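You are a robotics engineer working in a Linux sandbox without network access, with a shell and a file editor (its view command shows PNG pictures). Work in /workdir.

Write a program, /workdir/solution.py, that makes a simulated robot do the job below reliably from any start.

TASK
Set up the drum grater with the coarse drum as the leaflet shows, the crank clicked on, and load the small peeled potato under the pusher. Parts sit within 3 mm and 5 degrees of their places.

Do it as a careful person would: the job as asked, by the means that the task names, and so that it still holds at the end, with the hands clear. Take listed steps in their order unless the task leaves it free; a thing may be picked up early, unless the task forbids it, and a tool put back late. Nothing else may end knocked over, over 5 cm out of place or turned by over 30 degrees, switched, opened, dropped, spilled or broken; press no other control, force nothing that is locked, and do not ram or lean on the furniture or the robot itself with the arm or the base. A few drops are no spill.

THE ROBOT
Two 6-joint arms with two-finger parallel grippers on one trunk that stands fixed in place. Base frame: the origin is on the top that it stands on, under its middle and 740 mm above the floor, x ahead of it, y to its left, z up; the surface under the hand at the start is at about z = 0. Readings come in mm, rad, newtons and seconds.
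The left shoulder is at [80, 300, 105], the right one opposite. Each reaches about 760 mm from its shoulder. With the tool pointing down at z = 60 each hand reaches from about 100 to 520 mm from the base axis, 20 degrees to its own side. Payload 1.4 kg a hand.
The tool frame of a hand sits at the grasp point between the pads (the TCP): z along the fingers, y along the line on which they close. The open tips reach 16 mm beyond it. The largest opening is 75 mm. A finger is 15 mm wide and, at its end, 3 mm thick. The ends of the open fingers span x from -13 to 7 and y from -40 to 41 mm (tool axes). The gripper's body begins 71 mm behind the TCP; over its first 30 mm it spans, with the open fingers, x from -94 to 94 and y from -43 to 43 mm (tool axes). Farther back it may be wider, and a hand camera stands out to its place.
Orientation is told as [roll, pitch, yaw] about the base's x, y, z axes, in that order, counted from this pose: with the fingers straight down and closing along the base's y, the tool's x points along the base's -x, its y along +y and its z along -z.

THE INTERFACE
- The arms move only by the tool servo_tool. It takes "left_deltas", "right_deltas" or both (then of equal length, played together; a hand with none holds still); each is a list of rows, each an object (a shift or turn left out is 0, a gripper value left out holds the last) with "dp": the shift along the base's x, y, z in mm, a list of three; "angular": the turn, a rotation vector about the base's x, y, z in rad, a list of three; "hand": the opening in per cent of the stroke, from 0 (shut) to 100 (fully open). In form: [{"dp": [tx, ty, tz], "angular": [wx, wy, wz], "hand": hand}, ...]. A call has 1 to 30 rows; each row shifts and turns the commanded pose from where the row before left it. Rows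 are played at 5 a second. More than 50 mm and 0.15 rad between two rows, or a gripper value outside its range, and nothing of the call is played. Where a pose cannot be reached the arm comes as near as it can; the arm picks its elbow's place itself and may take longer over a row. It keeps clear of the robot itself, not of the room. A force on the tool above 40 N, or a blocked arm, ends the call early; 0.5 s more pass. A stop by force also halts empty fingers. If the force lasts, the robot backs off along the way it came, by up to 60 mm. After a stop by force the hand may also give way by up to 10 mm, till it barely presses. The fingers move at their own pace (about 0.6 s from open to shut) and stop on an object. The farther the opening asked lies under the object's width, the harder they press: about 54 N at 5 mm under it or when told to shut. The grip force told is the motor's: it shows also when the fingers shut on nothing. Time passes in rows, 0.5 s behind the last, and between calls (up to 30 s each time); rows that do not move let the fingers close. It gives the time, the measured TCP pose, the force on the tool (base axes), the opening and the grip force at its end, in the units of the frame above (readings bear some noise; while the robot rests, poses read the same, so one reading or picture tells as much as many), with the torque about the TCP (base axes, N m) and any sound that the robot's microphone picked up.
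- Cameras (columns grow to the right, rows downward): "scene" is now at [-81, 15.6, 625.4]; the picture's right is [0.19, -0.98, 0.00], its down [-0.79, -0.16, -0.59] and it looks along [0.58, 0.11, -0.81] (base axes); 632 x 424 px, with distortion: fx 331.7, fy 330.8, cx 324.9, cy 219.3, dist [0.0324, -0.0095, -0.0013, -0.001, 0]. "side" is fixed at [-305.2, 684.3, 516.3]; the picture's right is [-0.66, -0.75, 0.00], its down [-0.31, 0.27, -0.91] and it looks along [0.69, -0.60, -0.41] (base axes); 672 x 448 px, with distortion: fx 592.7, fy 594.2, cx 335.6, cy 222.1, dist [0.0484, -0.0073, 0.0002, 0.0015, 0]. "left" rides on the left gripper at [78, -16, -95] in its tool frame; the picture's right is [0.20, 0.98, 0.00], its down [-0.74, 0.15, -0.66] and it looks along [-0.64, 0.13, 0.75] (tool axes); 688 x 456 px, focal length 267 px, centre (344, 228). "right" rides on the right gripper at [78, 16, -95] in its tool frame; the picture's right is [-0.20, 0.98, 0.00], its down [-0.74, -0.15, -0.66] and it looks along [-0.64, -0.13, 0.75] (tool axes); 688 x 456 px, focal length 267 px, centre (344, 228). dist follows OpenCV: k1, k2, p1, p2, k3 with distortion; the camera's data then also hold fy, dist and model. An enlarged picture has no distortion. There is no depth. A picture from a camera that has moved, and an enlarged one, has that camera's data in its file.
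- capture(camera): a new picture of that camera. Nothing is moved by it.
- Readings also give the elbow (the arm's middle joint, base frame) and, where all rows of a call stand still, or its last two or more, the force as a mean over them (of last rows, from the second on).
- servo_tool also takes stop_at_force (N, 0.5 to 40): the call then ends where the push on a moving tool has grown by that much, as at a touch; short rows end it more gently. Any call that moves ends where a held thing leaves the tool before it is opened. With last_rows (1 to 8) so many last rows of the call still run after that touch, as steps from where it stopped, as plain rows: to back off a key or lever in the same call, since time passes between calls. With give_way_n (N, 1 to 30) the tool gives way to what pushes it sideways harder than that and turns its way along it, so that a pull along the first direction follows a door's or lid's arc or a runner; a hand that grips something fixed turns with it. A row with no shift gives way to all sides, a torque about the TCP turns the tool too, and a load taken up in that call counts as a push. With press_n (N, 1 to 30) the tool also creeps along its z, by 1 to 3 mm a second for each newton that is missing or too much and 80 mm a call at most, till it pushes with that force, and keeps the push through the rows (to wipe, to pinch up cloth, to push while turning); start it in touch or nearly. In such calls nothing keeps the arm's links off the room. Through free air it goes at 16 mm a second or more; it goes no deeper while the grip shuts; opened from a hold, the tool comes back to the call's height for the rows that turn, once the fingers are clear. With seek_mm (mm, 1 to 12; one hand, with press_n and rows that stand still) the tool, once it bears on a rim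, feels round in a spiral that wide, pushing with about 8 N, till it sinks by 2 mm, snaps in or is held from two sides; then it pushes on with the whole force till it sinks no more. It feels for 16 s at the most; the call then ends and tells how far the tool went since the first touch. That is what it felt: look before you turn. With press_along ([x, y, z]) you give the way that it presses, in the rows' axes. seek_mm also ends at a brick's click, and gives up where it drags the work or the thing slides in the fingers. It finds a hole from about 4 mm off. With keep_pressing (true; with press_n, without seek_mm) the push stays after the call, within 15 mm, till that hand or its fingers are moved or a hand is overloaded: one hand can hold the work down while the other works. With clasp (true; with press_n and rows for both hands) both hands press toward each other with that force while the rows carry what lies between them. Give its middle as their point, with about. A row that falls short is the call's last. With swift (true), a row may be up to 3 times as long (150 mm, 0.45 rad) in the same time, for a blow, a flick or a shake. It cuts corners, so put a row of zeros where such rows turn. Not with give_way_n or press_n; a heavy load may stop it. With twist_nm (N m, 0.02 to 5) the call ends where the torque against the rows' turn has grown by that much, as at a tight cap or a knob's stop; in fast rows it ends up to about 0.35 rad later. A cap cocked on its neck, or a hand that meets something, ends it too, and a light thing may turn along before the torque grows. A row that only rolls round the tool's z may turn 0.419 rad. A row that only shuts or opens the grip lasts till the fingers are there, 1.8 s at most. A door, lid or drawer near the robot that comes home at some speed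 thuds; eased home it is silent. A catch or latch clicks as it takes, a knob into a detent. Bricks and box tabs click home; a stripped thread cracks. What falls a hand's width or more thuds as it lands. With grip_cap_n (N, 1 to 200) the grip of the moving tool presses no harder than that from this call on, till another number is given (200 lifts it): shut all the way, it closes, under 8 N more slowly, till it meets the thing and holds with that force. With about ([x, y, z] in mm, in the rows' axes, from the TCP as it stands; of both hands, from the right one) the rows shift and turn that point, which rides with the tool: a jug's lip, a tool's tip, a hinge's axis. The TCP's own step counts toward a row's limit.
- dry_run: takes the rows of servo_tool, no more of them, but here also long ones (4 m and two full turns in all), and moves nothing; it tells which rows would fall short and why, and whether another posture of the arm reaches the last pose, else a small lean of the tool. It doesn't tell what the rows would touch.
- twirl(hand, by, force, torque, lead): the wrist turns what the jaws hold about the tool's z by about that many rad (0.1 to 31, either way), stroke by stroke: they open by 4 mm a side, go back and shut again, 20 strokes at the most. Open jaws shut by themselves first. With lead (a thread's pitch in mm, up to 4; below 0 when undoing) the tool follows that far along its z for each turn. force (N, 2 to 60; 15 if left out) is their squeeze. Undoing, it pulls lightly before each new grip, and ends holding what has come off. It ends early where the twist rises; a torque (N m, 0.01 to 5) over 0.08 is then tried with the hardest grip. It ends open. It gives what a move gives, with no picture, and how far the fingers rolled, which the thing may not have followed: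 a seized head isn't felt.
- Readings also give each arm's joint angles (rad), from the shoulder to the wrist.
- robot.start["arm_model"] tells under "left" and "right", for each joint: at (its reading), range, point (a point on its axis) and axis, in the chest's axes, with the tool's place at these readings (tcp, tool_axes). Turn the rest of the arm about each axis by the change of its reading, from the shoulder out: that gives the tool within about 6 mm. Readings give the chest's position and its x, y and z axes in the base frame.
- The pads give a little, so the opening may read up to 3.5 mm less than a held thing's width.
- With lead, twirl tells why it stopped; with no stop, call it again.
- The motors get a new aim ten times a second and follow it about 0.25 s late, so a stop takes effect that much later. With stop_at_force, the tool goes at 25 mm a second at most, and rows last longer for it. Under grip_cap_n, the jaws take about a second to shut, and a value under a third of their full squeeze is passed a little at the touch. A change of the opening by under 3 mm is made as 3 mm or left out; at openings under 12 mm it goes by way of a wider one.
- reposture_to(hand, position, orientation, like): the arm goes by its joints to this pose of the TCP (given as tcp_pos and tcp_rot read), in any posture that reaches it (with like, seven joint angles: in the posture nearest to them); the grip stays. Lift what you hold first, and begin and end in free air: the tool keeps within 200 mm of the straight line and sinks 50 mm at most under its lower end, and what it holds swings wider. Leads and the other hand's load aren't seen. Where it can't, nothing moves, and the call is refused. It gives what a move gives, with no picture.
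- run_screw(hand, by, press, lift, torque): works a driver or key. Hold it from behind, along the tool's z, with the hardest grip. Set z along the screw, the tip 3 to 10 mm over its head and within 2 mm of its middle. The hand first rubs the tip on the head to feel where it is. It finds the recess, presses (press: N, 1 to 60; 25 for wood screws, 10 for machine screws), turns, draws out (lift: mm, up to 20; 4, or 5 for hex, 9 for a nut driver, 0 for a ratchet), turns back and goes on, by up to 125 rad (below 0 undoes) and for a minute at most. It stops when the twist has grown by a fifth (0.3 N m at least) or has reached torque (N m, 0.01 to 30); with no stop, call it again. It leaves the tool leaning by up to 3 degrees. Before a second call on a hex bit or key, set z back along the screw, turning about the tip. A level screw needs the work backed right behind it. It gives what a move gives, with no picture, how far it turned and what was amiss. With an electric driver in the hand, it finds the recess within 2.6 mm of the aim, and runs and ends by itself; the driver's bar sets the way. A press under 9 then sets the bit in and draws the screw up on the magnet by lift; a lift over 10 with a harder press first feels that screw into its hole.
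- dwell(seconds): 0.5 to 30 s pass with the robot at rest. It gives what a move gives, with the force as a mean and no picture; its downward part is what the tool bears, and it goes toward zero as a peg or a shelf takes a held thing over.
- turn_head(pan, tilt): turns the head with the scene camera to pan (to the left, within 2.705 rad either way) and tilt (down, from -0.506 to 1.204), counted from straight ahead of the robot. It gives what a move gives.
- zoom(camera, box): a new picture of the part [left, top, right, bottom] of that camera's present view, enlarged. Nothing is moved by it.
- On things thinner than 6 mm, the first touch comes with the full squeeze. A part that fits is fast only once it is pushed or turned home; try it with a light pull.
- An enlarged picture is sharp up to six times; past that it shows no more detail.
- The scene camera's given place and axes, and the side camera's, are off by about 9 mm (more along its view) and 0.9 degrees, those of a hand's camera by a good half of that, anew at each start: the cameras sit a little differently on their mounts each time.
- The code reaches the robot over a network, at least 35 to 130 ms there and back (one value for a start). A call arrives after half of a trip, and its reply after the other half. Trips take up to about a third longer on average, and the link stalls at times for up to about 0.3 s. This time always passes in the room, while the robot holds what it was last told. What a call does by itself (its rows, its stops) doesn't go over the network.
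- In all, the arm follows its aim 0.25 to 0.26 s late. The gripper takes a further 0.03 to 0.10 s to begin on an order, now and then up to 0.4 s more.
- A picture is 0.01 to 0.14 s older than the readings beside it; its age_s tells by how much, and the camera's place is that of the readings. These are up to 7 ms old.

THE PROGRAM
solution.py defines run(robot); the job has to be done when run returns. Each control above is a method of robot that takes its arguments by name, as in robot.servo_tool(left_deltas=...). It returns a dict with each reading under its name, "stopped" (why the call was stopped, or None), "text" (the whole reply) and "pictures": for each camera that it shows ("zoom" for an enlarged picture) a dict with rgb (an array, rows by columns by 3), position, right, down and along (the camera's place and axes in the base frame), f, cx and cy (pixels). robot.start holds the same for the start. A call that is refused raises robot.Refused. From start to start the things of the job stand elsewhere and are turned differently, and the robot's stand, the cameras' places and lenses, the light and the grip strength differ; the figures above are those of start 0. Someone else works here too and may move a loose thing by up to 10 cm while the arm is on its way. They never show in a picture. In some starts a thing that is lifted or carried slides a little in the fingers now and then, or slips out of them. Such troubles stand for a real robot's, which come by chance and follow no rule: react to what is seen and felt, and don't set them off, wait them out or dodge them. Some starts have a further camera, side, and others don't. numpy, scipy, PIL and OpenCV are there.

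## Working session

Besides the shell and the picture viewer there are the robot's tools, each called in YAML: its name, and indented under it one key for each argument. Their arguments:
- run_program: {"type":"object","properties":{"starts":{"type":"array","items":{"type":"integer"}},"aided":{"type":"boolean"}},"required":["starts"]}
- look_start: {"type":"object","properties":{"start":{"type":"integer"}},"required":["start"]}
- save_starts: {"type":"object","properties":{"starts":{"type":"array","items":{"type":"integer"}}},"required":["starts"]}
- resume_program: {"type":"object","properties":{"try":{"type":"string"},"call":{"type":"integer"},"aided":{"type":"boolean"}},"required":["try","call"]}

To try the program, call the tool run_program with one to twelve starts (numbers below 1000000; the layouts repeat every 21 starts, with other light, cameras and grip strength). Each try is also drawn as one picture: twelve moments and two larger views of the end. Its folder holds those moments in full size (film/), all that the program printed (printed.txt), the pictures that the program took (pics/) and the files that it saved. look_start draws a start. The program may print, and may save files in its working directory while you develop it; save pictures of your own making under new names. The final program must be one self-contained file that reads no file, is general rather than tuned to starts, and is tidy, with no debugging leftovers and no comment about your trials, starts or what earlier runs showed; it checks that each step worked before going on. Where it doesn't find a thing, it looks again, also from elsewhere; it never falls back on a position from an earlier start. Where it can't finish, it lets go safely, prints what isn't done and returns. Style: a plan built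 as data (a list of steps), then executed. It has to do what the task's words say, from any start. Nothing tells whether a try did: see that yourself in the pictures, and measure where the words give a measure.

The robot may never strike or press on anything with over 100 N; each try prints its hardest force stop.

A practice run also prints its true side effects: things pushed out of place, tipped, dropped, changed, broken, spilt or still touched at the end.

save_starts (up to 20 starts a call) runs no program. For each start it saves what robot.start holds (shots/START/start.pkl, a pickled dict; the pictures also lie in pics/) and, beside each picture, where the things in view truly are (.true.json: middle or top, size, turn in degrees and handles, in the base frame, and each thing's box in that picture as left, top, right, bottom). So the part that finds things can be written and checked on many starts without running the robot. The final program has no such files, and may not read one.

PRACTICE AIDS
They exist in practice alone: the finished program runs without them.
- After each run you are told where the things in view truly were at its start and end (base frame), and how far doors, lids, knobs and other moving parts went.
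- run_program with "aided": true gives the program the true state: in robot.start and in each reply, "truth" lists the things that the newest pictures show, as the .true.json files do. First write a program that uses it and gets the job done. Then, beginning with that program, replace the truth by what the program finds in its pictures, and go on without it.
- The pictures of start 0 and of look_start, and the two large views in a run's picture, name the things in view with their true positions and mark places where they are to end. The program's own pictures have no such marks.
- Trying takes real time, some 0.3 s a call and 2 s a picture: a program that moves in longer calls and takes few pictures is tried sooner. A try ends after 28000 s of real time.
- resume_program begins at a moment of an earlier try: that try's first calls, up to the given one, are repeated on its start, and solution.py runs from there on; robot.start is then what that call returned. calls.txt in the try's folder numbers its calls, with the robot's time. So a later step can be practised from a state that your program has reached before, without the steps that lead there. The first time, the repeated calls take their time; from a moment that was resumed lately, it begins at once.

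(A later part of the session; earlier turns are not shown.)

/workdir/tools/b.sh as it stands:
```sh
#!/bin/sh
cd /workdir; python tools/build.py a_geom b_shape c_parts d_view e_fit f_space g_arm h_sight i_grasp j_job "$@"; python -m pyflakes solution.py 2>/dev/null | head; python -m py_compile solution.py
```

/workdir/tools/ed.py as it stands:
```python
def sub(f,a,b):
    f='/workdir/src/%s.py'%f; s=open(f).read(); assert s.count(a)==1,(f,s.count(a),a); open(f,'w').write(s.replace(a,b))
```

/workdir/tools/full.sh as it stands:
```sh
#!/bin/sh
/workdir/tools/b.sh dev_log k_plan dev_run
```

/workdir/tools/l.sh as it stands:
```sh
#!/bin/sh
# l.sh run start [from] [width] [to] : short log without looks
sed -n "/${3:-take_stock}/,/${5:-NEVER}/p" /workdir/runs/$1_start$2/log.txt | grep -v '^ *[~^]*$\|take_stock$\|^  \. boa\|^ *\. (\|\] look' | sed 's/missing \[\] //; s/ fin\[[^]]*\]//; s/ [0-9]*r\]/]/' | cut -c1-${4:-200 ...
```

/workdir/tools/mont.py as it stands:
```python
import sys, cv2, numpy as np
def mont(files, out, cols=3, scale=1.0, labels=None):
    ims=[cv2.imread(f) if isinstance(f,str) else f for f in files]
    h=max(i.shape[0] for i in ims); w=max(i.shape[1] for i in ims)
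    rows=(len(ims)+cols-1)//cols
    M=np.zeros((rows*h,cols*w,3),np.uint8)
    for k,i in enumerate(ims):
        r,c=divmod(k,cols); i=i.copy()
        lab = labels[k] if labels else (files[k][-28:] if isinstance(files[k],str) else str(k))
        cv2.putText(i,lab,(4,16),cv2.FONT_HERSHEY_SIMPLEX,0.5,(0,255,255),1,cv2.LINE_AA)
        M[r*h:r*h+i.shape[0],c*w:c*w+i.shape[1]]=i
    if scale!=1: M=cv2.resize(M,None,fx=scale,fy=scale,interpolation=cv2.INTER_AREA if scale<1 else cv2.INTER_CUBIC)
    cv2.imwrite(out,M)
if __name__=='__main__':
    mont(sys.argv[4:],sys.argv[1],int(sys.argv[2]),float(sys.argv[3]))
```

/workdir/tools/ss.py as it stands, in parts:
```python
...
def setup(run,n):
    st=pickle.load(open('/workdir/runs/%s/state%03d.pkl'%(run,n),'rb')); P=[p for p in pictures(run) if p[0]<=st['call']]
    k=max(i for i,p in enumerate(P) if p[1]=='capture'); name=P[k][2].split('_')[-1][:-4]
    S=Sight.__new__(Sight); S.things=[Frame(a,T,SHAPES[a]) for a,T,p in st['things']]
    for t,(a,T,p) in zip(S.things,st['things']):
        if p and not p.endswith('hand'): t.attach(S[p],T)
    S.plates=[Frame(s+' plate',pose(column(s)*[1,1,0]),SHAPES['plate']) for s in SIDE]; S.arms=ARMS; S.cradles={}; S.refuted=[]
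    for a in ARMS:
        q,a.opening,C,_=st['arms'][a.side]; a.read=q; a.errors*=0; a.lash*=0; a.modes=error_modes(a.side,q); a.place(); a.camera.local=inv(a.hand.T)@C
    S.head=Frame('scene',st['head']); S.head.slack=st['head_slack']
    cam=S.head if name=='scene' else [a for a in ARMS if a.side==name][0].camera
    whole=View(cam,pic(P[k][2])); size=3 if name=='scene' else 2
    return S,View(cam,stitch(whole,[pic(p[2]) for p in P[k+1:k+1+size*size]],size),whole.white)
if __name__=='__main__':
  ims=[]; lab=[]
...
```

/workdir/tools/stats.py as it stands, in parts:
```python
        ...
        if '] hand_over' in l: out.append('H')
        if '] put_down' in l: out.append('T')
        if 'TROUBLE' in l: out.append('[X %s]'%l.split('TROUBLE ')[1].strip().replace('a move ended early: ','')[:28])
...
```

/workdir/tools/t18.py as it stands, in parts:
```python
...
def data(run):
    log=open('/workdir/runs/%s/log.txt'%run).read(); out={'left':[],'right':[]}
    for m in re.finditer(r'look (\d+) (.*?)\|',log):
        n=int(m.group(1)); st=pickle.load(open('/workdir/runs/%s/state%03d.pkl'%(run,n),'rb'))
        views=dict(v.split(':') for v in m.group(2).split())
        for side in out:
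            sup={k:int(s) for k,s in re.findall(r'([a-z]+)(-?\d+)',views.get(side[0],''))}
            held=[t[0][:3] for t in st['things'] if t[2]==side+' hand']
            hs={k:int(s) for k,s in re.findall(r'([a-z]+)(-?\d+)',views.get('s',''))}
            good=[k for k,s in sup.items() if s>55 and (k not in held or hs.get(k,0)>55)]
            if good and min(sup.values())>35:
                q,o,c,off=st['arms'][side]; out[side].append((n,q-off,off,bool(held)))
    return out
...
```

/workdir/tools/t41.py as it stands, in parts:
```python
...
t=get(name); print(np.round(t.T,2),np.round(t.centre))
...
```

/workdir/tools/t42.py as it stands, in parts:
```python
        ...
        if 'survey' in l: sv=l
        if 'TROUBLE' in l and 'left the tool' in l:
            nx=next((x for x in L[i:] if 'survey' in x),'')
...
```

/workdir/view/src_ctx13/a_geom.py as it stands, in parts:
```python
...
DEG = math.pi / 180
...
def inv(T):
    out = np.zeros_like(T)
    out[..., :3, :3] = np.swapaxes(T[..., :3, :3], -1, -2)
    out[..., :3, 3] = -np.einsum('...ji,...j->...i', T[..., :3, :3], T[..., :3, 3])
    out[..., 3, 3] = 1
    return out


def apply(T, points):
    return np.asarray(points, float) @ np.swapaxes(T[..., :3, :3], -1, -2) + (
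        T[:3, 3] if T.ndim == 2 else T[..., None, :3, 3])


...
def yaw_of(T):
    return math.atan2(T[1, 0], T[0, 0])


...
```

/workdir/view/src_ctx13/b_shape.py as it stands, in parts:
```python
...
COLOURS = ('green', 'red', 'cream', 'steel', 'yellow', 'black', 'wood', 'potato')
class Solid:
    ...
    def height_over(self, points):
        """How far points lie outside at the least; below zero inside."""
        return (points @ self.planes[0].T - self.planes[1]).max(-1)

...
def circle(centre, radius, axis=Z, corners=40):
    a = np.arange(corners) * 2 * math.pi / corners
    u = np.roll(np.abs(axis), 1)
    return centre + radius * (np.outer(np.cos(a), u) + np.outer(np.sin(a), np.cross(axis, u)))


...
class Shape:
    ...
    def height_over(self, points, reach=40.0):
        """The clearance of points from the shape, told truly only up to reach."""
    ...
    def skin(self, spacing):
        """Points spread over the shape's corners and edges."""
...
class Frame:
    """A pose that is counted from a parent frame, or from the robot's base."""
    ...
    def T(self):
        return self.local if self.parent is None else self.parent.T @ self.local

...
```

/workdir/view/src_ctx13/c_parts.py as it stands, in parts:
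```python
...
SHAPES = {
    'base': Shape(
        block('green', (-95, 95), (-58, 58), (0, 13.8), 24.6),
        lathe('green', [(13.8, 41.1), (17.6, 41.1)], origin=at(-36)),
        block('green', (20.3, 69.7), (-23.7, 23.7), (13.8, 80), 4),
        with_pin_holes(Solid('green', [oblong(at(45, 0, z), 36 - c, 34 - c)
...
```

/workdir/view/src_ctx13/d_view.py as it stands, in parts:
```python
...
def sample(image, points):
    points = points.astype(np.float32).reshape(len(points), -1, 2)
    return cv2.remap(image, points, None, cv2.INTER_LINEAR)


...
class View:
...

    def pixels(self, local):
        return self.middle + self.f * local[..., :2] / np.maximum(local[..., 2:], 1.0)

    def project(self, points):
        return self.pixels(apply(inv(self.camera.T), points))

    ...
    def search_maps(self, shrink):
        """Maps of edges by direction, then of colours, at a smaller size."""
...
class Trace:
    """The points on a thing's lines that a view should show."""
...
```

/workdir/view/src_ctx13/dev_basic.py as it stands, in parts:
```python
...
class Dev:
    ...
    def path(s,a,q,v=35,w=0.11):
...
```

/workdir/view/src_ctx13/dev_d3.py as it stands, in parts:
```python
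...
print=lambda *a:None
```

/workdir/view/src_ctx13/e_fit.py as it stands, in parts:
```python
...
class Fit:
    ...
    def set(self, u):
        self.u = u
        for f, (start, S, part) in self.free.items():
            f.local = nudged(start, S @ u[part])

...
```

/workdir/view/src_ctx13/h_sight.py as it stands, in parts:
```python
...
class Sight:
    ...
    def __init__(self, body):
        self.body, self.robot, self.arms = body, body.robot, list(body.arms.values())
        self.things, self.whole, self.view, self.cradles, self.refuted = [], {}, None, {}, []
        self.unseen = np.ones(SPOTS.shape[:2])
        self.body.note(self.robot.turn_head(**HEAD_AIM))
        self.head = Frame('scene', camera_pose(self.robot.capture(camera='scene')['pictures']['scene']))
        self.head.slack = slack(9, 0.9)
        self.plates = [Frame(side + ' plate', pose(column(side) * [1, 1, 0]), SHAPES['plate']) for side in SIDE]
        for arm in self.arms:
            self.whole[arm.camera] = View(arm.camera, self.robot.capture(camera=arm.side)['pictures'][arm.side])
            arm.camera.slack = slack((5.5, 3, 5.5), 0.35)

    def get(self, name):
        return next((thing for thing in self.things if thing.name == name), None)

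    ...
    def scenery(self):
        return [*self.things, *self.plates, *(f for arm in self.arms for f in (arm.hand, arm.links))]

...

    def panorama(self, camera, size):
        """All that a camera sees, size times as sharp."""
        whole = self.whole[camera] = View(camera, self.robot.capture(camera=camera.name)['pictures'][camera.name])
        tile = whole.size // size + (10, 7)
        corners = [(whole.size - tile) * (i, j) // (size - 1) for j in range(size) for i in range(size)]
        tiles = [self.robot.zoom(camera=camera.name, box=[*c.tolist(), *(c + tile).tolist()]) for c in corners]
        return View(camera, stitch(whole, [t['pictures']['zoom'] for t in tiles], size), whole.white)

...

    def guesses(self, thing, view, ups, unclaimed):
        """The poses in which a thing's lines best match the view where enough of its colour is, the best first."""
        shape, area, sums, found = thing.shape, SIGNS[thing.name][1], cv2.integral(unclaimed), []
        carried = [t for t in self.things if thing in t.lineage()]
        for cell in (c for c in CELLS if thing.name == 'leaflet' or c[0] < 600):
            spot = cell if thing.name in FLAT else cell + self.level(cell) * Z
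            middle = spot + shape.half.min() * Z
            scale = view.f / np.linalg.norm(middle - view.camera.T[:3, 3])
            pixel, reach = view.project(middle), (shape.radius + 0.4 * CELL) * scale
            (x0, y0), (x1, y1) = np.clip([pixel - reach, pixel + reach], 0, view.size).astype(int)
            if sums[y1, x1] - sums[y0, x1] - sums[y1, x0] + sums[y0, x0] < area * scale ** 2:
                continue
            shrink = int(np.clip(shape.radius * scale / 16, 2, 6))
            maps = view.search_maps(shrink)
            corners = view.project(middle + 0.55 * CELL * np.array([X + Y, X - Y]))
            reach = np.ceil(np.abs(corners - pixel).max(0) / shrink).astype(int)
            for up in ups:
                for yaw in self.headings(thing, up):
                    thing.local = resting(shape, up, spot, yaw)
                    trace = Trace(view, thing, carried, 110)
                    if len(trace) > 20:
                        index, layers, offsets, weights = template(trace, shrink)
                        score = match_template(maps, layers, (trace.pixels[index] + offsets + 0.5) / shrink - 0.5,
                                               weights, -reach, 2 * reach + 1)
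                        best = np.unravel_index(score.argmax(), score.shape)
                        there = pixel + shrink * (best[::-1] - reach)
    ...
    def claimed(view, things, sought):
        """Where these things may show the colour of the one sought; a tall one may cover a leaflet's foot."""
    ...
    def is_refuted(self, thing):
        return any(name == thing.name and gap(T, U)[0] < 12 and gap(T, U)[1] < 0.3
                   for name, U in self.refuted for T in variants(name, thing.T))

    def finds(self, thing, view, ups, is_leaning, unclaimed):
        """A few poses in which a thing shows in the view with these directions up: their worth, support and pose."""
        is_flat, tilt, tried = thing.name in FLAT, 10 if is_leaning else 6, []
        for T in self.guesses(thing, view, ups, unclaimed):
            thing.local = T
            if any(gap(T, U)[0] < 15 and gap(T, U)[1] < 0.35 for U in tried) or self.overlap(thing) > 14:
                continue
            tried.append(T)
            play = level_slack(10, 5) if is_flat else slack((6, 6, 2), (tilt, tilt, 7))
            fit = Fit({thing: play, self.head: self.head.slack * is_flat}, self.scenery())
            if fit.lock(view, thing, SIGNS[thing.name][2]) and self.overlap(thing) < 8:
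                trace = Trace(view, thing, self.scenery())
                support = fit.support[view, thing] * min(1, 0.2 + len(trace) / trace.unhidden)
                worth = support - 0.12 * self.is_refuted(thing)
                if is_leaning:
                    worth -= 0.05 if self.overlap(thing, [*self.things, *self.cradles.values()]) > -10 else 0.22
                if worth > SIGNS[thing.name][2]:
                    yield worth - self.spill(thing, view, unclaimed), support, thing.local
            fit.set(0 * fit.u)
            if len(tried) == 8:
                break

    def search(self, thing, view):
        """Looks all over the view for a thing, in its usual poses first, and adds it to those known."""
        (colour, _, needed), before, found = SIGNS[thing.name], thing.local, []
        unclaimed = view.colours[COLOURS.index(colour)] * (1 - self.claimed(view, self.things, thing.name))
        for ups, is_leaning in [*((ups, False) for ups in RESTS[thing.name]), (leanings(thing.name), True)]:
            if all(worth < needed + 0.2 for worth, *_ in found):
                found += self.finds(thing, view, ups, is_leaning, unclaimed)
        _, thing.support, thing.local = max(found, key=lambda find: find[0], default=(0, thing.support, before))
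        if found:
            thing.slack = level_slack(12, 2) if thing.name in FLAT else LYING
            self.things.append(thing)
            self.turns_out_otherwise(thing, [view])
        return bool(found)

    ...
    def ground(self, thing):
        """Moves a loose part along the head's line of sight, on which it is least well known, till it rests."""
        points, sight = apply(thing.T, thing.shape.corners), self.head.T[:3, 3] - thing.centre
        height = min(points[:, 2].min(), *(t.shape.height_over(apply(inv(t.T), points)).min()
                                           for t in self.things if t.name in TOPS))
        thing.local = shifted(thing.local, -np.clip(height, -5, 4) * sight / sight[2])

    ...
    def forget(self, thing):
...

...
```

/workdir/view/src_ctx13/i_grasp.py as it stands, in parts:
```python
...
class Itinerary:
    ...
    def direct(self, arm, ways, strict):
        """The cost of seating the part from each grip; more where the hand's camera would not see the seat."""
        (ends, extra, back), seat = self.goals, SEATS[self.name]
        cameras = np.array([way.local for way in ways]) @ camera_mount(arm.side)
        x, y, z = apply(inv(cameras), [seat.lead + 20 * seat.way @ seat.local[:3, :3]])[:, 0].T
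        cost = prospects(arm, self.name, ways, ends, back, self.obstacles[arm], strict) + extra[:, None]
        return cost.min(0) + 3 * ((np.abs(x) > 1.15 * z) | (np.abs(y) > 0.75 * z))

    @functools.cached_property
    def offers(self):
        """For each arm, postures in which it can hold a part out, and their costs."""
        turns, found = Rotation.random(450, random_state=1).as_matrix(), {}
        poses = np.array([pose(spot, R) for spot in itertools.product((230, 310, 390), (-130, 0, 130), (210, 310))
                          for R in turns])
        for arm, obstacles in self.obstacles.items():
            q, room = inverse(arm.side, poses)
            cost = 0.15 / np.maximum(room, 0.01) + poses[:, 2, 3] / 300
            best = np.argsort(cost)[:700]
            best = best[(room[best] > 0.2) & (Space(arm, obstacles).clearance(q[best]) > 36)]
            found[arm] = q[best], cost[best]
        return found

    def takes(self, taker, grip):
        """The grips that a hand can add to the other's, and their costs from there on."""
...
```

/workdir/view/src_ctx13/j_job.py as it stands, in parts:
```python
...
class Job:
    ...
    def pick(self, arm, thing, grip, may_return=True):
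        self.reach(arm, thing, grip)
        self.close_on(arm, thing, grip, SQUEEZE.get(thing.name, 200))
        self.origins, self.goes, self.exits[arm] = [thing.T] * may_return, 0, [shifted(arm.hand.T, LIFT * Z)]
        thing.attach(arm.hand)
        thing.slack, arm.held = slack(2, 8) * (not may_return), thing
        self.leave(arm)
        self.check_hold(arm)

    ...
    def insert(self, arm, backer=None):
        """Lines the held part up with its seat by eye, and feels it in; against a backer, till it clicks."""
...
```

View /workdir/view/a.jpg

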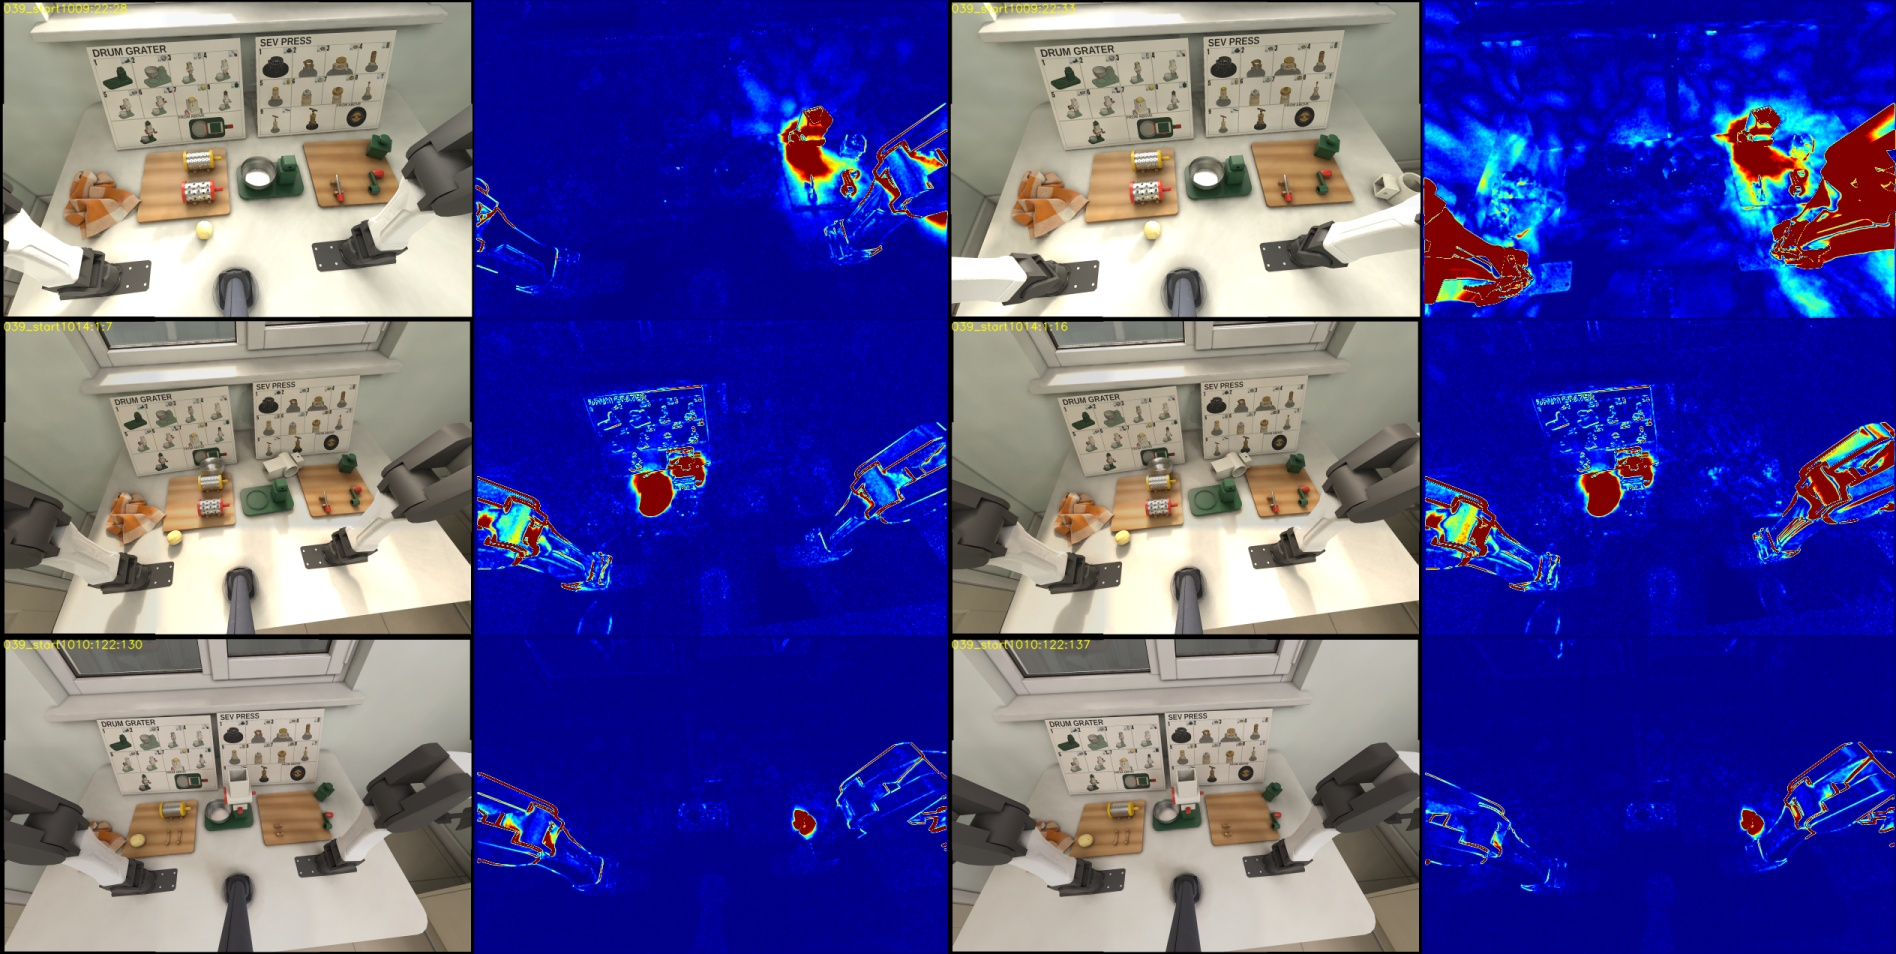

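```bash
cd /workdir; export OMP_NUM_THREADS=1; python - <<'EOF'
import sys; sys.path.insert(0,'tools')
from ed import sub
sub('d_view','''    def pixels(self, local):
        return self.middle''','''    @functools.cached_property
    def shades(self):
        """The logarithm of a small, smooth copy of the picture."""
        small = cv2.resize(self.rgb, None, fx=1 / 3, fy=1 / 3, interpolation=cv2.INTER_AREA)
        return np.log(cv2.GaussianBlur(small.astype(np.float32), (0, 0), 0.8) + 25)

    def pixels(self, local):
        return self.middle''')
sub('h_sight','''        self.things, self.whole, self.view, self.cradles, self.refuted = [], {}, None, {}, []
''','''        self.things, self.whole, self.view, self.cradles, self.refuted, self.before = [], {}, None, {}, [], {}
''')
sub('h_sight','''    def panorama(self, camera, size):''','''    def note_pick(self, thing):
        """Keeps how the table looked before a part was picked up, and where in the picture the part lay."""
        self.before[thing.name] = self.view.shades, self.view.project(apply(thing.T, thing.shape.corners))

    def changes(self, name, view):
        """Where a part may be that has been picked up: where it lay, or where the head's view has changed since."""
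        if name not in self.before or view.camera is not self.head:
            return np.ones(view.size[::-1], np.float32)
        before, pixels = self.before[name]
        now = view.shades - np.median(view.shades - before, (0, 1))
        mask = np.float32(np.maximum(cv2.erode(before, None) - now, now - cv2.dilate(before, None)).max(-1) > 0.05)
        cv2.fillConvexPoly(mask, cv2.convexHull(np.int32(pixels / 3)), 1)
        return cv2.resize(cv2.erode(cv2.dilate(mask, None, iterations=7), None, iterations=4), tuple(view.size))

    def panorama(self, camera, size):''')
sub('h_sight','''    def guesses(self, thing, view, ups, unclaimed):''','''    def guesses(self, thing, view, ups, unclaimed, changed):''')
sub('h_sight','''            maps = view.search_maps(shrink)
            corners''','''            maps = view.search_maps(shrink)
            if not changed.all():
                weight = cv2.resize(changed, maps[0].shape[::-1])
                maps = [layer * weight for layer in maps]
            corners''')
sub('h_sight','''    def finds(self, thing, view, ups, is_leaning, unclaimed):''','''    def finds(self, thing, view, ups, is_leaning, unclaimed, changed):''')
sub('h_sight','''self.guesses(thing, view, ups, unclaimed):''','''self.guesses(thing, view, ups, unclaimed, changed):''')
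sub('h_sight','''                worth = support - 0.12 * self.is_refuted(thing)
''','''                worth = support * sample(changed, trace.pixels).mean() - 0.12 * self.is_refuted(thing)
''')
sub('h_sight','''        unclaimed = view.colours[COLOURS.index(colour)] * (1 - self.claimed(view, self.things, thing.name))
''','''        changed = self.changes(thing.name, view)
        others = [t for t in self.things if t.name != 'leaflet' or changed.all()]
        unclaimed = view.colours[COLOURS.index(colour)] * (1 - self.claimed(view, others, thing.name)) * changed
''')
sub('h_sight','''self.finds(thing, view, ups, is_leaning, unclaimed)''','''self.finds(thing, view, ups, is_leaning, unclaimed, changed)''')
sub('j_job','''        self.origins, self.goes, self.exits[arm] = [thing.T] * may_return''','''        self.sight.note_pick(thing)
        self.origins, self.goes, self.exits[arm] = [thing.T] * may_return''')
EOF
sed -i 's/S.cradles={}; S.refuted=\[\]/S.cradles={}; S.refuted=[]; S.before={}/' tools/ss.py
cat > tools/t47.py <<'EOF'
# re-finding after a pick, with and without the change mask: python t47.py RUN_startN ...
from ss import *
import re
def cases(run):
    last=None; pick={}; out=[]; seen=set()
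    L=open('/workdir/runs/%s/log.txt'%run).read().split('\n')
    for i,l in enumerate(L):
        m=re.search(r'\] survey (\d+) missing \[(.*?)\](.*)',l)
        if m:
            last=int(m[1])
            for name,(b,cnt) in list(pick.items()):
                if re.search(r' %s<'%name[:3],m[3]): del pick[name]; continue
                if cnt<int(os.environ.get('MAXC',2)) and name in pend:
                    tr=next((x for x in L[i+1:i+40] if 'TRUTH '+name in x),''); t=re.search(r'TRUTH \w+ (\[.*?\])',tr)
                    if cnt==0 or name in m[2] or os.environ.get('ALL'): out.append((name,b,last,t and eval(t[1])))
                    pick[name]=(b,cnt+1)
        m=re.search(r'\] pick \w+ (\w+)',l)
        if m: pick[m[1]]=(last,0); pend=set()
        m=re.search(r'DROPPED (\w+)',l)
        if m: pend.add(m[1])
        if 'left the tool' in l or '] put_down' in l: pend|=set(list(pick)[-1:])
    return out
if __name__=='__main__':
  ims=[];lab=[]
  for run in sys.argv[1:]:
    for name,b,n,true in cases(run):
        S0,v0=setup(run,b); S0.view=v0
        if not S0.get(name): continue
        S0.note_pick(S0[name]); ref=S0.before; del S0,v0
        S,view=setup(run,n); old=S.get(name)
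        if old and old.parent: continue
        if old: S.forget(old)
        S.before=ref; t0=time.time(); th=Frame(name,shape=SHAPES[name]); ok=S.search(th,view); ch=S.changes(name,view)
        if ok: S.ground(th)
        share=ok and sample(ch,Trace(view,th,S.scenery()).pixels).mean()
        print(run,name,b,n,'true',true,'was',old and np.round(old.centre),'now',ok and np.round(th.centre),ok and round(th.support,2),'share %.2f mask %.3f %.0fs'%(share,ch.mean(),time.time()-t0),
              '' if ok and old and np.linalg.norm(old.centre-th.centre)<4 or not ok and not old else 'DIFF',flush=True)
EOF
tools/full.sh; cd tools; (python t47.py 039_start1008 039_start1010 > ../view/o1.txt 2>&1 &) ; ALL=1 MAXC=6 python t47.py 039_start1009 039_start1014; python t47.py 039_start1012; sleep 20; cat ../view/o1.txt
```

```text
039_start1009 bowl 8 13 true [419.0, 156.0, 34.0] was [427. 159.  25.] now [427. 159.  25.] 0.77 share 1.00 mask 0.057 4s 
039_start1009 housing 22 28 true [180.0, -636.0, 41.0] was [ 83. 568.  36.] now False False share 0.00 mask 0.051 7s DIFF
039_start1014 bowl 1 7 true [433.0, 71.0, 33.0] was [ 423. -410.   42.] now [428.  70.  39.] 0.66 share 1.00 mask 0.058 6s DIFF
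039_start1012 bowl 7 13 true [478.0, 388.0, 31.0] was [481. 391.  26.] now [481. 391.  26.] 0.73 share 1.00 mask 0.041 2s 
039_start1012 housing 22 27 true [466.0, -267.0, 41.0] was [ 466. -267.   42.] now [ 466. -267.   42.] 0.72 share 1.00 mask 0.033 6s 
039_start1012 housing 29 34 true [396.0, -192.0, 41.0] was [ 395. -192.   42.] now [ 395. -192.   42.] 0.76 share 1.00 mask 0.082 7s 
039_start1012 pin 50 55 true [195.0, 42.0, 7.0] was [192.  41.  10.] now [192.  41.  10.] 0.69 share 1.00 mask 0.021 3s 
039_start1012 drum 73 78 true [401.0, 124.0, 34.0] was [401. 124.  34.] now [401. 124.  34.] 0.66 share 1.00 mask 0.054 3s 
039_start1012 crank 92 96 true [310.0, -270.0, 21.0] was [ 310. -271.   21.] now [ 310. -271.   21.] 0.68 share 1.00 mask 0.031 3s 
039_start1012 crank 96 101 true [294.0, -286.0, 21.0] was [ 294. -287.   21.] now [ 294. -287.   21.] 0.64 share 1.00 mask 0.015 3s 
039_start1012 potato 120 125 true [280.0, 340.0, 31.0] was [278. 340.  32.] now [278. 340.  32.] 0.8 share 1.00 mask 0.003 1s 
039_start1012 pusher 135 140 true [443.0, -520.0, 28.0] was [ 444. -522.   28.] now [ 444. -522.   28.] 0.71 share 1.00 mask 0.058 4s 
039_start1012 pusher 140 146 true [485.0, -309.0, 35.0] was [ 486. -310.   35.] now [ 486. -310.   35.] 0.56 share 1.00 mask 0.015 7s 
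039_start1012 pusher 146 152 true [312.0, -228.0, 47.0] was [ 312. -229.   47.] now [ 312. -229.   47.] 0.53 share 1.00 mask 0.017 7s 
039_start1008 bowl 7 13 true [439.0, 373.0, 35.0] was [439. 373.  34.] now [439. 373.  34.] 0.72 share 1.00 mask 0.033 2s 
039_start1008 housing 22 28 true [417.0, -156.0, 41.0] was [ 416. -156.   42.] now [ 416. -156.   42.] 0.84 share 1.00 mask 0.066 7s 
039_start1008 housing 28 33 true [410.0, -136.0, 41.0] was [ 409. -136.   42.] now [ 409. -136.   42.] 0.93 share 1.00 mask 0.020 6s 
039_start1008 pin 48 53 true [478.0, -88.0, 15.0] was [483. -89.  12.] now [483. -89.  12.] 0.71 share 1.00 mask 0.035 2s 
039_start1008 pin 53 67 true [130.0, 96.0, 7.0] was [129.  97.   7.] now [129.  97.   7.] 0.74 share 1.00 mask 0.030 3s 
039_start1008 drum 82 87 true [328.0, 157.0, 37.0] was [328. 158.  37.] now [328. 158.  37.] 0.72 share 1.00 mask 0.017 3s 
039_start1008 drum 87 94 true [329.0, 159.0, 37.0] was [329. 160.  37.] now [329. 160.  37.] 0.7 share 1.00 mask 0.049 3s 
039_start1008 drum 94 100 true [338.0, 154.0, 37.0] was [337. 154.  37.] now [337. 154.  37.] 0.72 share 1.00 mask 0.028 3s 
039_start1008 drum 100 107 true [219.0, -373.0, 28.0] was [ 218. -375.   28.] now [ 218. -375.   28.] 0.8 share 1.00 mask 0.020 4s 
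039_start1008 crank 128 133 true [252.0, -285.0, 26.0] was [ 252. -285.   26.] now [ 252. -285.   26.] 0.6 share 1.00 mask 0.011 3s 
039_start1008 crank 133 142 true [328.0, -268.0, 21.0] was [ 327. -268.   21.] now [ 327. -268.   21.] 0.71 share 1.00 mask 0.027 3s 
039_start1008 crank 142 149 true [237.0, -404.0, 11.0] was [ 237. -405.   12.] now [ 237. -405.   12.] 0.73 share 1.00 mask 0.030 3s 
039_start1008 potato 168 174 true [180.0, 360.0, 22.0] was [179. 362.  22.] now [179. 362.  22.] 0.64 share 1.00 mask 0.035 1s 
039_start1008 potato 174 180 true [184.0, 361.0, 22.0] was [183. 362.  22.] now [183. 362.  22.] 0.72 share 1.00 mask 0.003 1s 
039_start1008 pusher 197 201 true [402.0, -301.0, 47.0] was [ 401. -301.   48.] now [ 401. -301.   48.] 0.69 share 1.00 mask 0.004 3s 
039_start1008 pusher 210 215 true [494.0, -200.0, 34.0] was [ 495. -201.   32.] now [ 495. -201.   32.] 0.63 share 1.00 mask 0.014 4s 
039_start1008 pusher 220 226 true [363.0, -204.0, 47.0] was [ 362. -204.   47.] now [ 362. -204.   47.] 0.59 share 1.00 mask 0.015 7s 
039_start1010 bowl 7 13 true [329.0, 445.0, 24.0] was [328. 445.  24.] now [328. 445.  24.] 0.76 share 1.00 mask 0.025 2s 
039_start1010 housing 22 29 true [300.0, -263.0, 51.0] was [ 299. -263.   52.] now [ 299. -263.   52.] 0.68 share 1.00 mask 0.054 7s 
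039_start1010 housing 29 36 true [404.0, -146.0, 46.0] was [ 403. -147.   47.] now [ 403. -147.   47.] 0.6 share 1.00 mask 0.070 7s 
```

```bash
cd /workdir/tools; export OMP_NUM_THREADS=1; python - <<'EOF'
s=open('t47.py').read()
s=s.replace("""    for name,b,n,true in cases(run):
""","""    run,*rest=run.split(':')
    for name,b,n,true in [(rest[0],int(rest[1]),int(k),None) for k in rest[2:]] if rest else cases(run):
""")
open('t47.py','w').write(s)
EOF
tail -n +22 ../view/o1.txt; (python t47.py 039_start1009:housing:22:30:33:35 > ../view/o2.txt 2>&1 &); python t47.py 039_start1014:bowl:1:12:14:16 039_start1010:crank:122:130:137; sleep 8; cat ../view/o2.txt; ./l.sh 039 1009 | tail -50 | cut -c1-220
```

```text
039_start1010 drum 77 82 true [255.0, 202.0, 38.0] was [255. 203.  38.] now [255. 203.  38.] 0.66 share 1.00 mask 0.020 3s 
039_start1014 bowl 1 12 true None was [ 299. -233.   46.] now [428.  69.  39.] 0.67 share 1.00 mask 0.095 10s DIFF
039_start1014 bowl 1 14 true None was [ 298. -233.   45.] now [427.  70.  40.] 0.68 share 1.00 mask 0.109 7s DIFF
039_start1014 bowl 1 16 true None was [ 298. -233.   45.] now [428.  70.  39.] 0.67 share 1.00 mask 0.110 7s DIFF
039_start1010 crank 122 130 true None was [ 220. -369.    9.] now [ 220. -369.    9.] 0.71 share 1.00 mask 0.024 2s 
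039_start1010 crank 122 137 true None was [ 220. -369.    9.] now [ 220. -369.    9.] 0.71 share 1.00 mask 0.021 2s 
039_start1009 housing 22 30 true None was [ 451. -147.   81.] now False False share 0.00 mask 0.064 11s DIFF
039_start1009 housing 22 33 true None was [163. 570.  37.] now [ 180. -636.   41.] 0.69 share 1.00 mask 0.224 11s DIFF
039_start1009 housing 22 35 true None was [ 80. 566.  39.] now False False share 0.00 mask 0.079 6s DIFF
[248 328s] TRUTH housing [180.0, -636.0, 41.0] 90 seen [ 451. -147.   81.] up [-0.12  0.04  0.99] 0.35
[248 328s] fit housing
  . [ 1.3  2.1 15.1  inf]
  [248 328s] pick right housing grip([  0.   0. 140.] w58 back58)
    [254 358s] TROUBLE the housing is not where it was
  [269 371s] survey 32 missing ['housing'] dru[254,67,39] pus[353,-474,47] cra[245,-429,21] pin[229,-306,37] bow<0.0 1.2> pot[149,69,22] bas[290,-124,52]
  [283 398s] survey 33 dru[254,67,39] pus[353,-474,47] cra[245,-429,21] pin[229,-306,37] bow<0.0 1.2> pot[149,69,22] bas[290,-124,52] hou[163,570,37]
[287 426s] TRUTH housing [180.0, -636.0, 41.0] 90 seen [163. 570.  37.] up [-0.18 -0.98 -0.01] 0.4
[287 426s] fit housing
  . [ 3.4  4.  23.3  inf]
  [287 426s] pick left housing grip([  0.   0. 125.] w58 back73)
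    [291 444s] TROUBLE the housing is not where it was
  [306 451s] survey 35 dru[254,67,39] pus[353,-474,47] cra[245,-429,21] pin[229,-306,37] bow<0.0 1.1> pot[149,69,22] bas[290,-124,52] hou[80,566,39]
[306 451s] TRUTH housing [180.0, -636.0, 41.0] 90 seen [ 80. 566.  39.] up [-0.21 -0.98  0.02] 0.45
[306 451s] fit housing
  . [8.8 inf inf inf] [8.7 inf inf inf] [ 8.6  9.4 22.   inf]
  [306 451s] pick left housing grip([  0.   0. 125.] w58 back66)
    [311 486s] TROUBLE the housing is not where it was
  [326 493s] survey 37 dru[254,67,39] pus[353,-474,47] cra[245,-429,21] pin[229,-306,37] bow<0.0 1.2> pot[149,69,22] bas[290,-124,52] hou[78,571,35]
[326 493s] TRUTH housing [180.0, -636.0, 41.0] 90 seen [ 78. 571.  35.] up [ 0.21  0.98 -0.02] 0.38
[326 493s] fit housing
  . [13.9  inf  inf  inf] [13.8  inf  inf  inf] [13.7 14.9 21.8  inf]
  [326 493s] pick left housing grip([  0.   0. 125.] w58 back66)
    [331 529s] TROUBLE the housing is not where it was
  [346 536s] survey 39 dru[254,67,39] pus[353,-474,47] cra[245,-429,21] pin[229,-306,37] bow<0.0 1.2> pot[149,69,22] bas[290,-124,52] hou[89,573,32]
[346 536s] TRUTH housing [180.0, -636.0, 41.0] 90 seen [ 89. 573.  32.] up [-0.37 -0.93 -0.08] 0.41
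[346 536s] fit housing
  . [inf inf inf inf] [inf inf inf inf] [inf inf inf inf]
  [346 536s] pick left housing grip([-30.   0.  62.] w66 back48)
    [352 570s] TROUBLE the housing is not where it was
  [368 581s] survey 41 missing ['housing'] dru[254,67,39] pus[353,-474,47] cra[245,-429,21] pin[229,-306,37] bow<0.0 1.2> pot[149,69,22] bas[290,-124,52]
  [382 607s] survey 42 missing ['housing'] dru[254,67,39] pus[353,-474,47] cra[245,-429,21] pin[229,-306,37] bow<0.0 1.1> pot[149,69,22] bas[290,-124,52]
    . news 48.5 of 80 boa76 bas72 fin82 dru65 bow84 alike 0:0
    [393 644s] seek 43 right missing []
[395 666s] TRUTH housing [180.0, -636.0, 41.0] 90 seen [227. 533.  76.] up [ 0.05 -0.01 -1.  ] 0.54
[395 666s] fit housing
  . [ 1.5  2.2 12.6  inf]
  [395 666s] pick left housing grip([22.  0. 62.] w63 back59)
    [399 675s] TROUBLE the housing is not where it was
  [414 685s] survey 45 missing ['housing'] dru[255,68,39] pus[353,-474,47] cra[245,-429,21] pin[229,-306,37] bow<0.0 1.2> pot[149,69,22] bas[290,-124,52]
  [428 714s] survey 46 dru[255,68,39] pus[353,-474,47] cra[245,-429,21] pin[229,-306,37] bow<0.0 1.1> pot[149,69,22] bas[290,-124,52] hou[158,570,42]
[432 742s] TRUTH housing [180.0, -636.0, 41.0] 90 seen [158. 570.  42.] up [-0.99  0.12 -0.06] 0.37
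[432 742s] fit housing
  . [ 1.8  2.  12.1  inf]
  [432 742s] pick left housing grip([-22.   0.  62.] w63 back62)
    [436 747s] TROUBLE the housing is not where it was
  [451 754s] survey 48 missing ['housing'] dru[255,68,39] pus[353,-474,47] cra[245,-429,21] pin[229,-306,37] bow<0.0 1.2> pot[149,69,22] bas[290,-124,52]
  [465 780s] survey 49 dru[255,68,39] pus[353,-474,47] cra[245,-429,21] pin[229,-306,37] bow<0.0 1.1> pot[149,69,22] bas[290,-124,52] hou[179,-637,42]
[469 803s] TRUTH housing [180.0, -636.0, 41.0] 90 seen [ 179. -637.   42.] up [-1.    0.01  0.01] 0.63
[469 803s] end MB 624 cpu 457
```

```bash
cd /workdir/tools; export OMP_NUM_THREADS=1; tail -n +23 ../view/o1.txt; cat t38.py | head -20; cat > t48.py <<'EOF'
from ss import *
S,view=setup('039_start1010',130); t=S['crank']; print(np.round(t.T,2),t.centre)
for b in S.things:
    if b.name=='board': print('board',np.round(b.T[:3,3]),yaw_of(b.T)/DEG,b.shape.half, b.shape.height_over(apply(inv(b.T),apply(t.T,t.shape.corners))).min(), b.shape.height_over(apply(inv(b.T),apply(t.T,t.shape.skin(6)))).min())
print(apply(t.T,t.shape.corners)[:,2].min())
im=view.rgb[...,::-1].copy(); c=view.project(t.centre).astype(int); a=im[c[1]-70:c[1]+70,c[0]-90:c[0]+90].copy()
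for p in Trace(view,t,S.scenery(),200).pixels: cv2.circle(im,tuple(np.rint(p*16).astype(int).tolist()),6,(255,0,255),-1,cv2.LINE_AA,4)
for b in S.things:
    if b.name=='board':
        for p in Trace(view,b,S.scenery(),400).pixels: cv2.circle(im,tuple(np.rint(p*16).astype(int).tolist()),6,(255,255,0),-1,cv2.LINE_AA,4)
mont([a,im[c[1]-70:c[1]+70,c[0]-90:c[0]+90]],'/workdir/view/a.jpg',2,4,['',''])
EOF
python t48.py; python t41.py 039_start1010 130 crank | cut -c1-200; ./l.sh 039 1010 | grep -n "TRUTH crank" | head -5
```

```text
039_start1010 drum 82 88 true [324.0, 518.0, 29.0] was [323. 518.  29.] now [323. 518.  29.] 0.61 share 1.00 mask 0.028 3s 
039_start1010 crank 114 122 true [200.0, -374.0, 16.0] was [ 201. -377.   12.] now [ 201. -377.   12.] 0.68 share 1.00 mask 0.062 3s 
039_start1010 crank 122 130 true [216.0, -364.0, 18.0] was [ 220. -369.    9.] now [ 220. -369.    9.] 0.71 share 1.00 mask 0.024 4s 
from t8 import *
def load(run,n):
    st=pickle.load(open('/workdir/runs/%s/state%03d.pkl'%(run,n),'rb'))
    th=[Frame(k,T,SHAPES[k]) for k,T,p in st['things']]
    return th,[TRUNK,*FEET]+[Frame('cradle',T,CRADLES[k]) for k,T in st['cradles'].items()],st
if __name__=='__main__':
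  for run,n in (('035_start64',45),):
    th,fixed,st=load(run,n); get=lambda k:[t for t in th if t.name==k][0]
    for dx in (0,15,30,45,60):
        for k in ('base','housing','pin','bowl'): get(k).local=shifted(get(k).local,(15 if dx else 0)*X)
        pin=get('pin'); way=get('housing').T[:3,1]
        for arm in ARMS:
            arm.opening=0; arm.place()
            obs=[t for t in th if t is not pin]+fixed
            ways=pushes('pin',arm.side); P=variants('pin',pin.T)
            c=prospects(arm,'pin',ways,P,18*way,obs)
            if not np.isfinite(c.min()): print(dx,arm.side,'none'); continue
            i,k=np.unravel_index(c.argmin(),c.shape); H=P[i]@ways[k].local@pose(-40*Z); q=inverse(arm.side,H)[0]
            pts=apply(H,np.vstack(hand_skin(arm.side,0))); L=link_centres(arm.side,q)
            print(dx,arm.side,np.isfinite(c).sum(),'%.1f'%c.min(),describe(arm.side,H),np.round(q,2),'own %.0f'%own_clearance(pts[None],L[None])[0],'feet %.0f trunk %.0f'%(clearance(pts,FEET,0),clearance(pts,[TRUNK],0)),'links-trunk %.0f'%clearance(L[1:],[TRUNK],0,LINK_RADII[1:]),'col %.0f'%np.linalg.norm((L[10]-column(arm.side))[:2]))
[[ 2.0000e-02  3.0000e-02 -1.0000e+00  1.9380e+02]
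 [-9.7000e-01 -2.2000e-01 -2.0000e-02 -3.4255e+02]
 [-2.2000e-01  9.7000e-01  2.0000e-02  1.5450e+01]
 [ 0.0000e+00  0.0000e+00  0.0000e+00  1.0000e+00]] [ 220.20458276 -369.2481368     8.56293931]
board [ 257. -231.    0.] 90.084133522254 [125. 115.   5.] -4.9721759999183455 -4.729944816051194
board [258. 274.   0.] 89.91658643421395 [125. 115.   5.] 40.0 40.0
-8.27195995557777
[[ 2.0000e-02  3.0000e-02 -1.0000e+00  1.9380e+02]
 [-9.7000e-01 -2.2000e-01 -2.0000e-02 -3.4255e+02]
 [-2.2000e-01  9.7000e-01  2.0000e-02  1.5450e+01]
 [ 0.0000e+00  0.0000e+00  0.0000e+00  1.0000e+00]] [ 220. -369.    9.]
board [ 257. -231.    0.] 90; board [258. 274.   0.] 90; leaflet [425. 269.  -0.] -1; leaflet [ 412. -173.   -0.] 0; base [281.  19.   0.] -89; fine drum [308. 271.  40.] -90; pusher [ 340. -378.    6
left 1942 reach 131
   pt[10.  0.  0.] w22 z[-0.5 -0.8 -0.3] y[ 0.2  0.2 -0.9] x[-0.9  0.5 -0.1] room 0.08 -6tabl -9tabl -5boar -1boar -4boar 29boar
   pt[10.  0.  0.] w22 z[-0.3 -0.9 -0.3] y[ 0.2  0.2 -0.9] x[-0.9  0.4 -0.1] room 0.52 -8tabl -9tabl -5boar -4boar -5boar 27boar
   pt[10.  0.  0.] w22 z[-0.2 -1.  -0.3] y[ 0.2  0.2 -0.9] x[-1.   0.2 -0.2] room 0.76 -11tabl -11tabl -5boar -4boar -4boar 9righ
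   pt[10.  0.  0.] w22 z[ 0.  -1.  -0.2] y[ 0.  -0.2  1. ] x[ 1.  0. -0.] room 0.47 -13tabl -13tabl -5boar -6righ -5boar -6righ
   pt[10.  0.  0.] w22 z[ 0.5 -0.8 -0.3] y[-0.3  0.2 -0.9] x[-0.8 -0.6  0.1] room 0.21 -13tabl -14tabl -5boar -5boar -5boar 22boar
   pt[10.  0.  0.] w22 z[-0.2 -1.  -0.2] y[ 0.  -0.2  1. ] x[ 1.  -0.1 -0.1] room 0.45 -13tabl -14tabl -5boar -4boar -5boar 10righ
   pt[10.  0.  0.] w22 z[ 0.  -1.  -0.2] y[-0.   0.2 -1. ] x[-1. -0.  0.] room 0.54 -15tabl -15tabl -5boar -6righ -4boar 20boar
   pt[10.  0.  0.] w22 z[-0.3 -0.9 -0.2] y[ 0.  -0.2  1. ] x[ 0.9 -0.3 -0.1] room 0.42 -14tabl -15tabl -5boar -5boar -6tabl 21boar
   pt[10.  0.  0.] w22 z[ 0.  -1.  -0.2] y[ 0.2  0.2 -0.9] x[-1.   0.  -0.2] room 0.73 -16righ -14tabl -5boar -5boar -4boar 0righ
   pt[10.  0.  0.] w22 z[-0.5 -0.9 -0.2] y[ 0.  -0.2  1. ] x[ 0.9 -0.5 -0.1] room 0.37 -15tabl -17tabl -5tabl -7tabl -8tabl 20boar
   pt[ 44.   0. -52.] w21 z[-0.1 -0.9 -0.3] y[ 0.5  0.2 -0.9] x[-0.9  0.3 -0.4] room 0.22 -15tabl -17tabl -11tabl -3boar -4boar 20boar
   pt[10.  0.  0.] w22 z[ 0.6 -0.7 -0.3] y[-0.3  0.2 -0.9] x[-0.7 -0.7  0.1] room 0.14 -7tabl -9tabl -5boar -18righ -2boar 12righ
   pt[10.  0.  0.] w22 z[-0.2 -1.  -0.2] y[-0.   0.2 -1. ] x[-1.   0.1  0.1] room 0.56 -19tabl -18tabl -6tabl -8tabl -7tabl 16boar
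   pt[ 44.   0. -52.] w21 z[-0.1 -0.9 -0.3] y[ 0.5  0.2 -0.9] x[-0.9  0.3 -0.4] room 0.18 -17tabl -19tabl -13tabl -4boar -4boar 18boar
right 1942 reach 267
   pt[12.  0.  0.] w23 z[-0.   0.2 -1. ] y[-0.   1.   0.2] x[-1. -0.  0.] room 0.32 19push 2boar -0boar 42push 39boar 43push
   pt[12.  0.  0.] w23 z[-0.2  0.2 -1. ] y[-0.   1.   0.2] x[-1.  -0.1  0.2] room 0.25 11push 2tabl -1boar 23push 38push 32push
   pt[12.  0.  0.] w23 z[ 0.1  0.2 -1. ] y[-0.   1.   0.2] x[-1.   0.  -0.1] room 0.37 33push 1boar -1boar 45tabl 38boar 45tabl
   pt[12.  0.  0.] w23 z[ 0.3  0.2 -0.9] y[-0.   1.   0.2] x[-0.9  0.1 -0.3] room 0.40 18righ 0boar -1boar 45tabl 35boar 45tabl
   pt[ 44.   0. -52.] w21 z[-0. -0. -1.] y[ 1.  0. -0.] x[-0.  1. -0.] room 0.45 28push -2tabl -2tabl 45tabl 30push 43push
   pt[ 44.   0. -52.] w21 z[-0.   0.2 -1. ] y[ 1.  0. -0.] x[-0.   1.   0.2] room 0.39 29push -1tabl -2tabl 45tabl 29push 45tabl
   pt[ 44.   0. -52.] w21 z[-0.   0.3 -0.9] y[ 1.  0. -0.] x[-0.   0.9  0.3] room 0.31 27push -1tabl -2tabl 45tabl 33push 44push
   pt[ 44.   0. -52.] w21 z[-0.   0.5 -0.9] y[ 1.  0. -0.] x[-0.   0.9  0.5] room 0.23 16tabl -1tabl -3tabl 45tabl 37push 43push
   pt[ 44.   0. -52.] w21 z[-0.  -0.2 -1. ] y[ 1.  0. -0.] x[-0.   1.  -0.2] room 0.49 26push -3tabl -3tabl 45tabl 29push 45tabl
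   pt[ 44.   0. -52.] w21 z[-0.  -0.3 -0.9] y[ 1.  0. -0.] x[-0.   0.9 -0.3] room 0.50 24push -3tabl -3tabl 45tabl 29push 45tabl
   pt[ 44.   0. -52.] w21 z[-0.   0.6 -0.8] y[ 1.  0. -0.] x[-0.   0.8  0.6] room 0.13 -4tabl -3tabl -3tabl 33tabl 34tabl 41tabl
   pt[ 52.   0. -52.] w21 z[-0. -0. -1.] y[ 1.  0. -0.] x[-0.  1. -0.] room 0.46 28push -4tabl -3tabl 45tabl 29push 45tabl
   pt[ 52.   0. -52.] w21 z[-0.   0.2 -1. ] y[ 1.  0. -0.] x[-0.   1.   0.2] room 0.40 28push -3tabl -4tabl 45tabl 31push 45tabl
   pt[ 52.   0. -52.] w21 z[-0.   0.3 -0.9] y[ 1.  0. -0.] x[-0.   0.9  0.3] room 0.31 29push -2tabl -4tabl 45tabl 34push 45tabl
177:[1046 1451s] TRUTH crank [200.0, -374.0, 16.0] 90 seen [ 201. -377.   12.] up [-0.01 -0.99  0.16] 0.68
192:[1121 1564s] TRUTH crank [216.0, -364.0, 18.0] 104 seen [ 220. -369.    9.] up [-0.22  0.97  0.02] 0.71
197:[1131 1564s] TRUTH crank [216.0, -364.0, 18.0] 104 seen [ 220. -369.    8.] up [-0.22  0.97  0.02] 0.71
202:[1141 1564s] TRUTH crank [216.0, -364.0, 18.0] 104 seen [ 220. -369.    8.] up [-0.22  0.97  0.02] 0.72
207:[1151 1564s] TRUTH crank [216.0, -364.0, 18.0] 104 seen [ 220. -369.    8.] up [-0.22  0.97  0.02] 0.71
```

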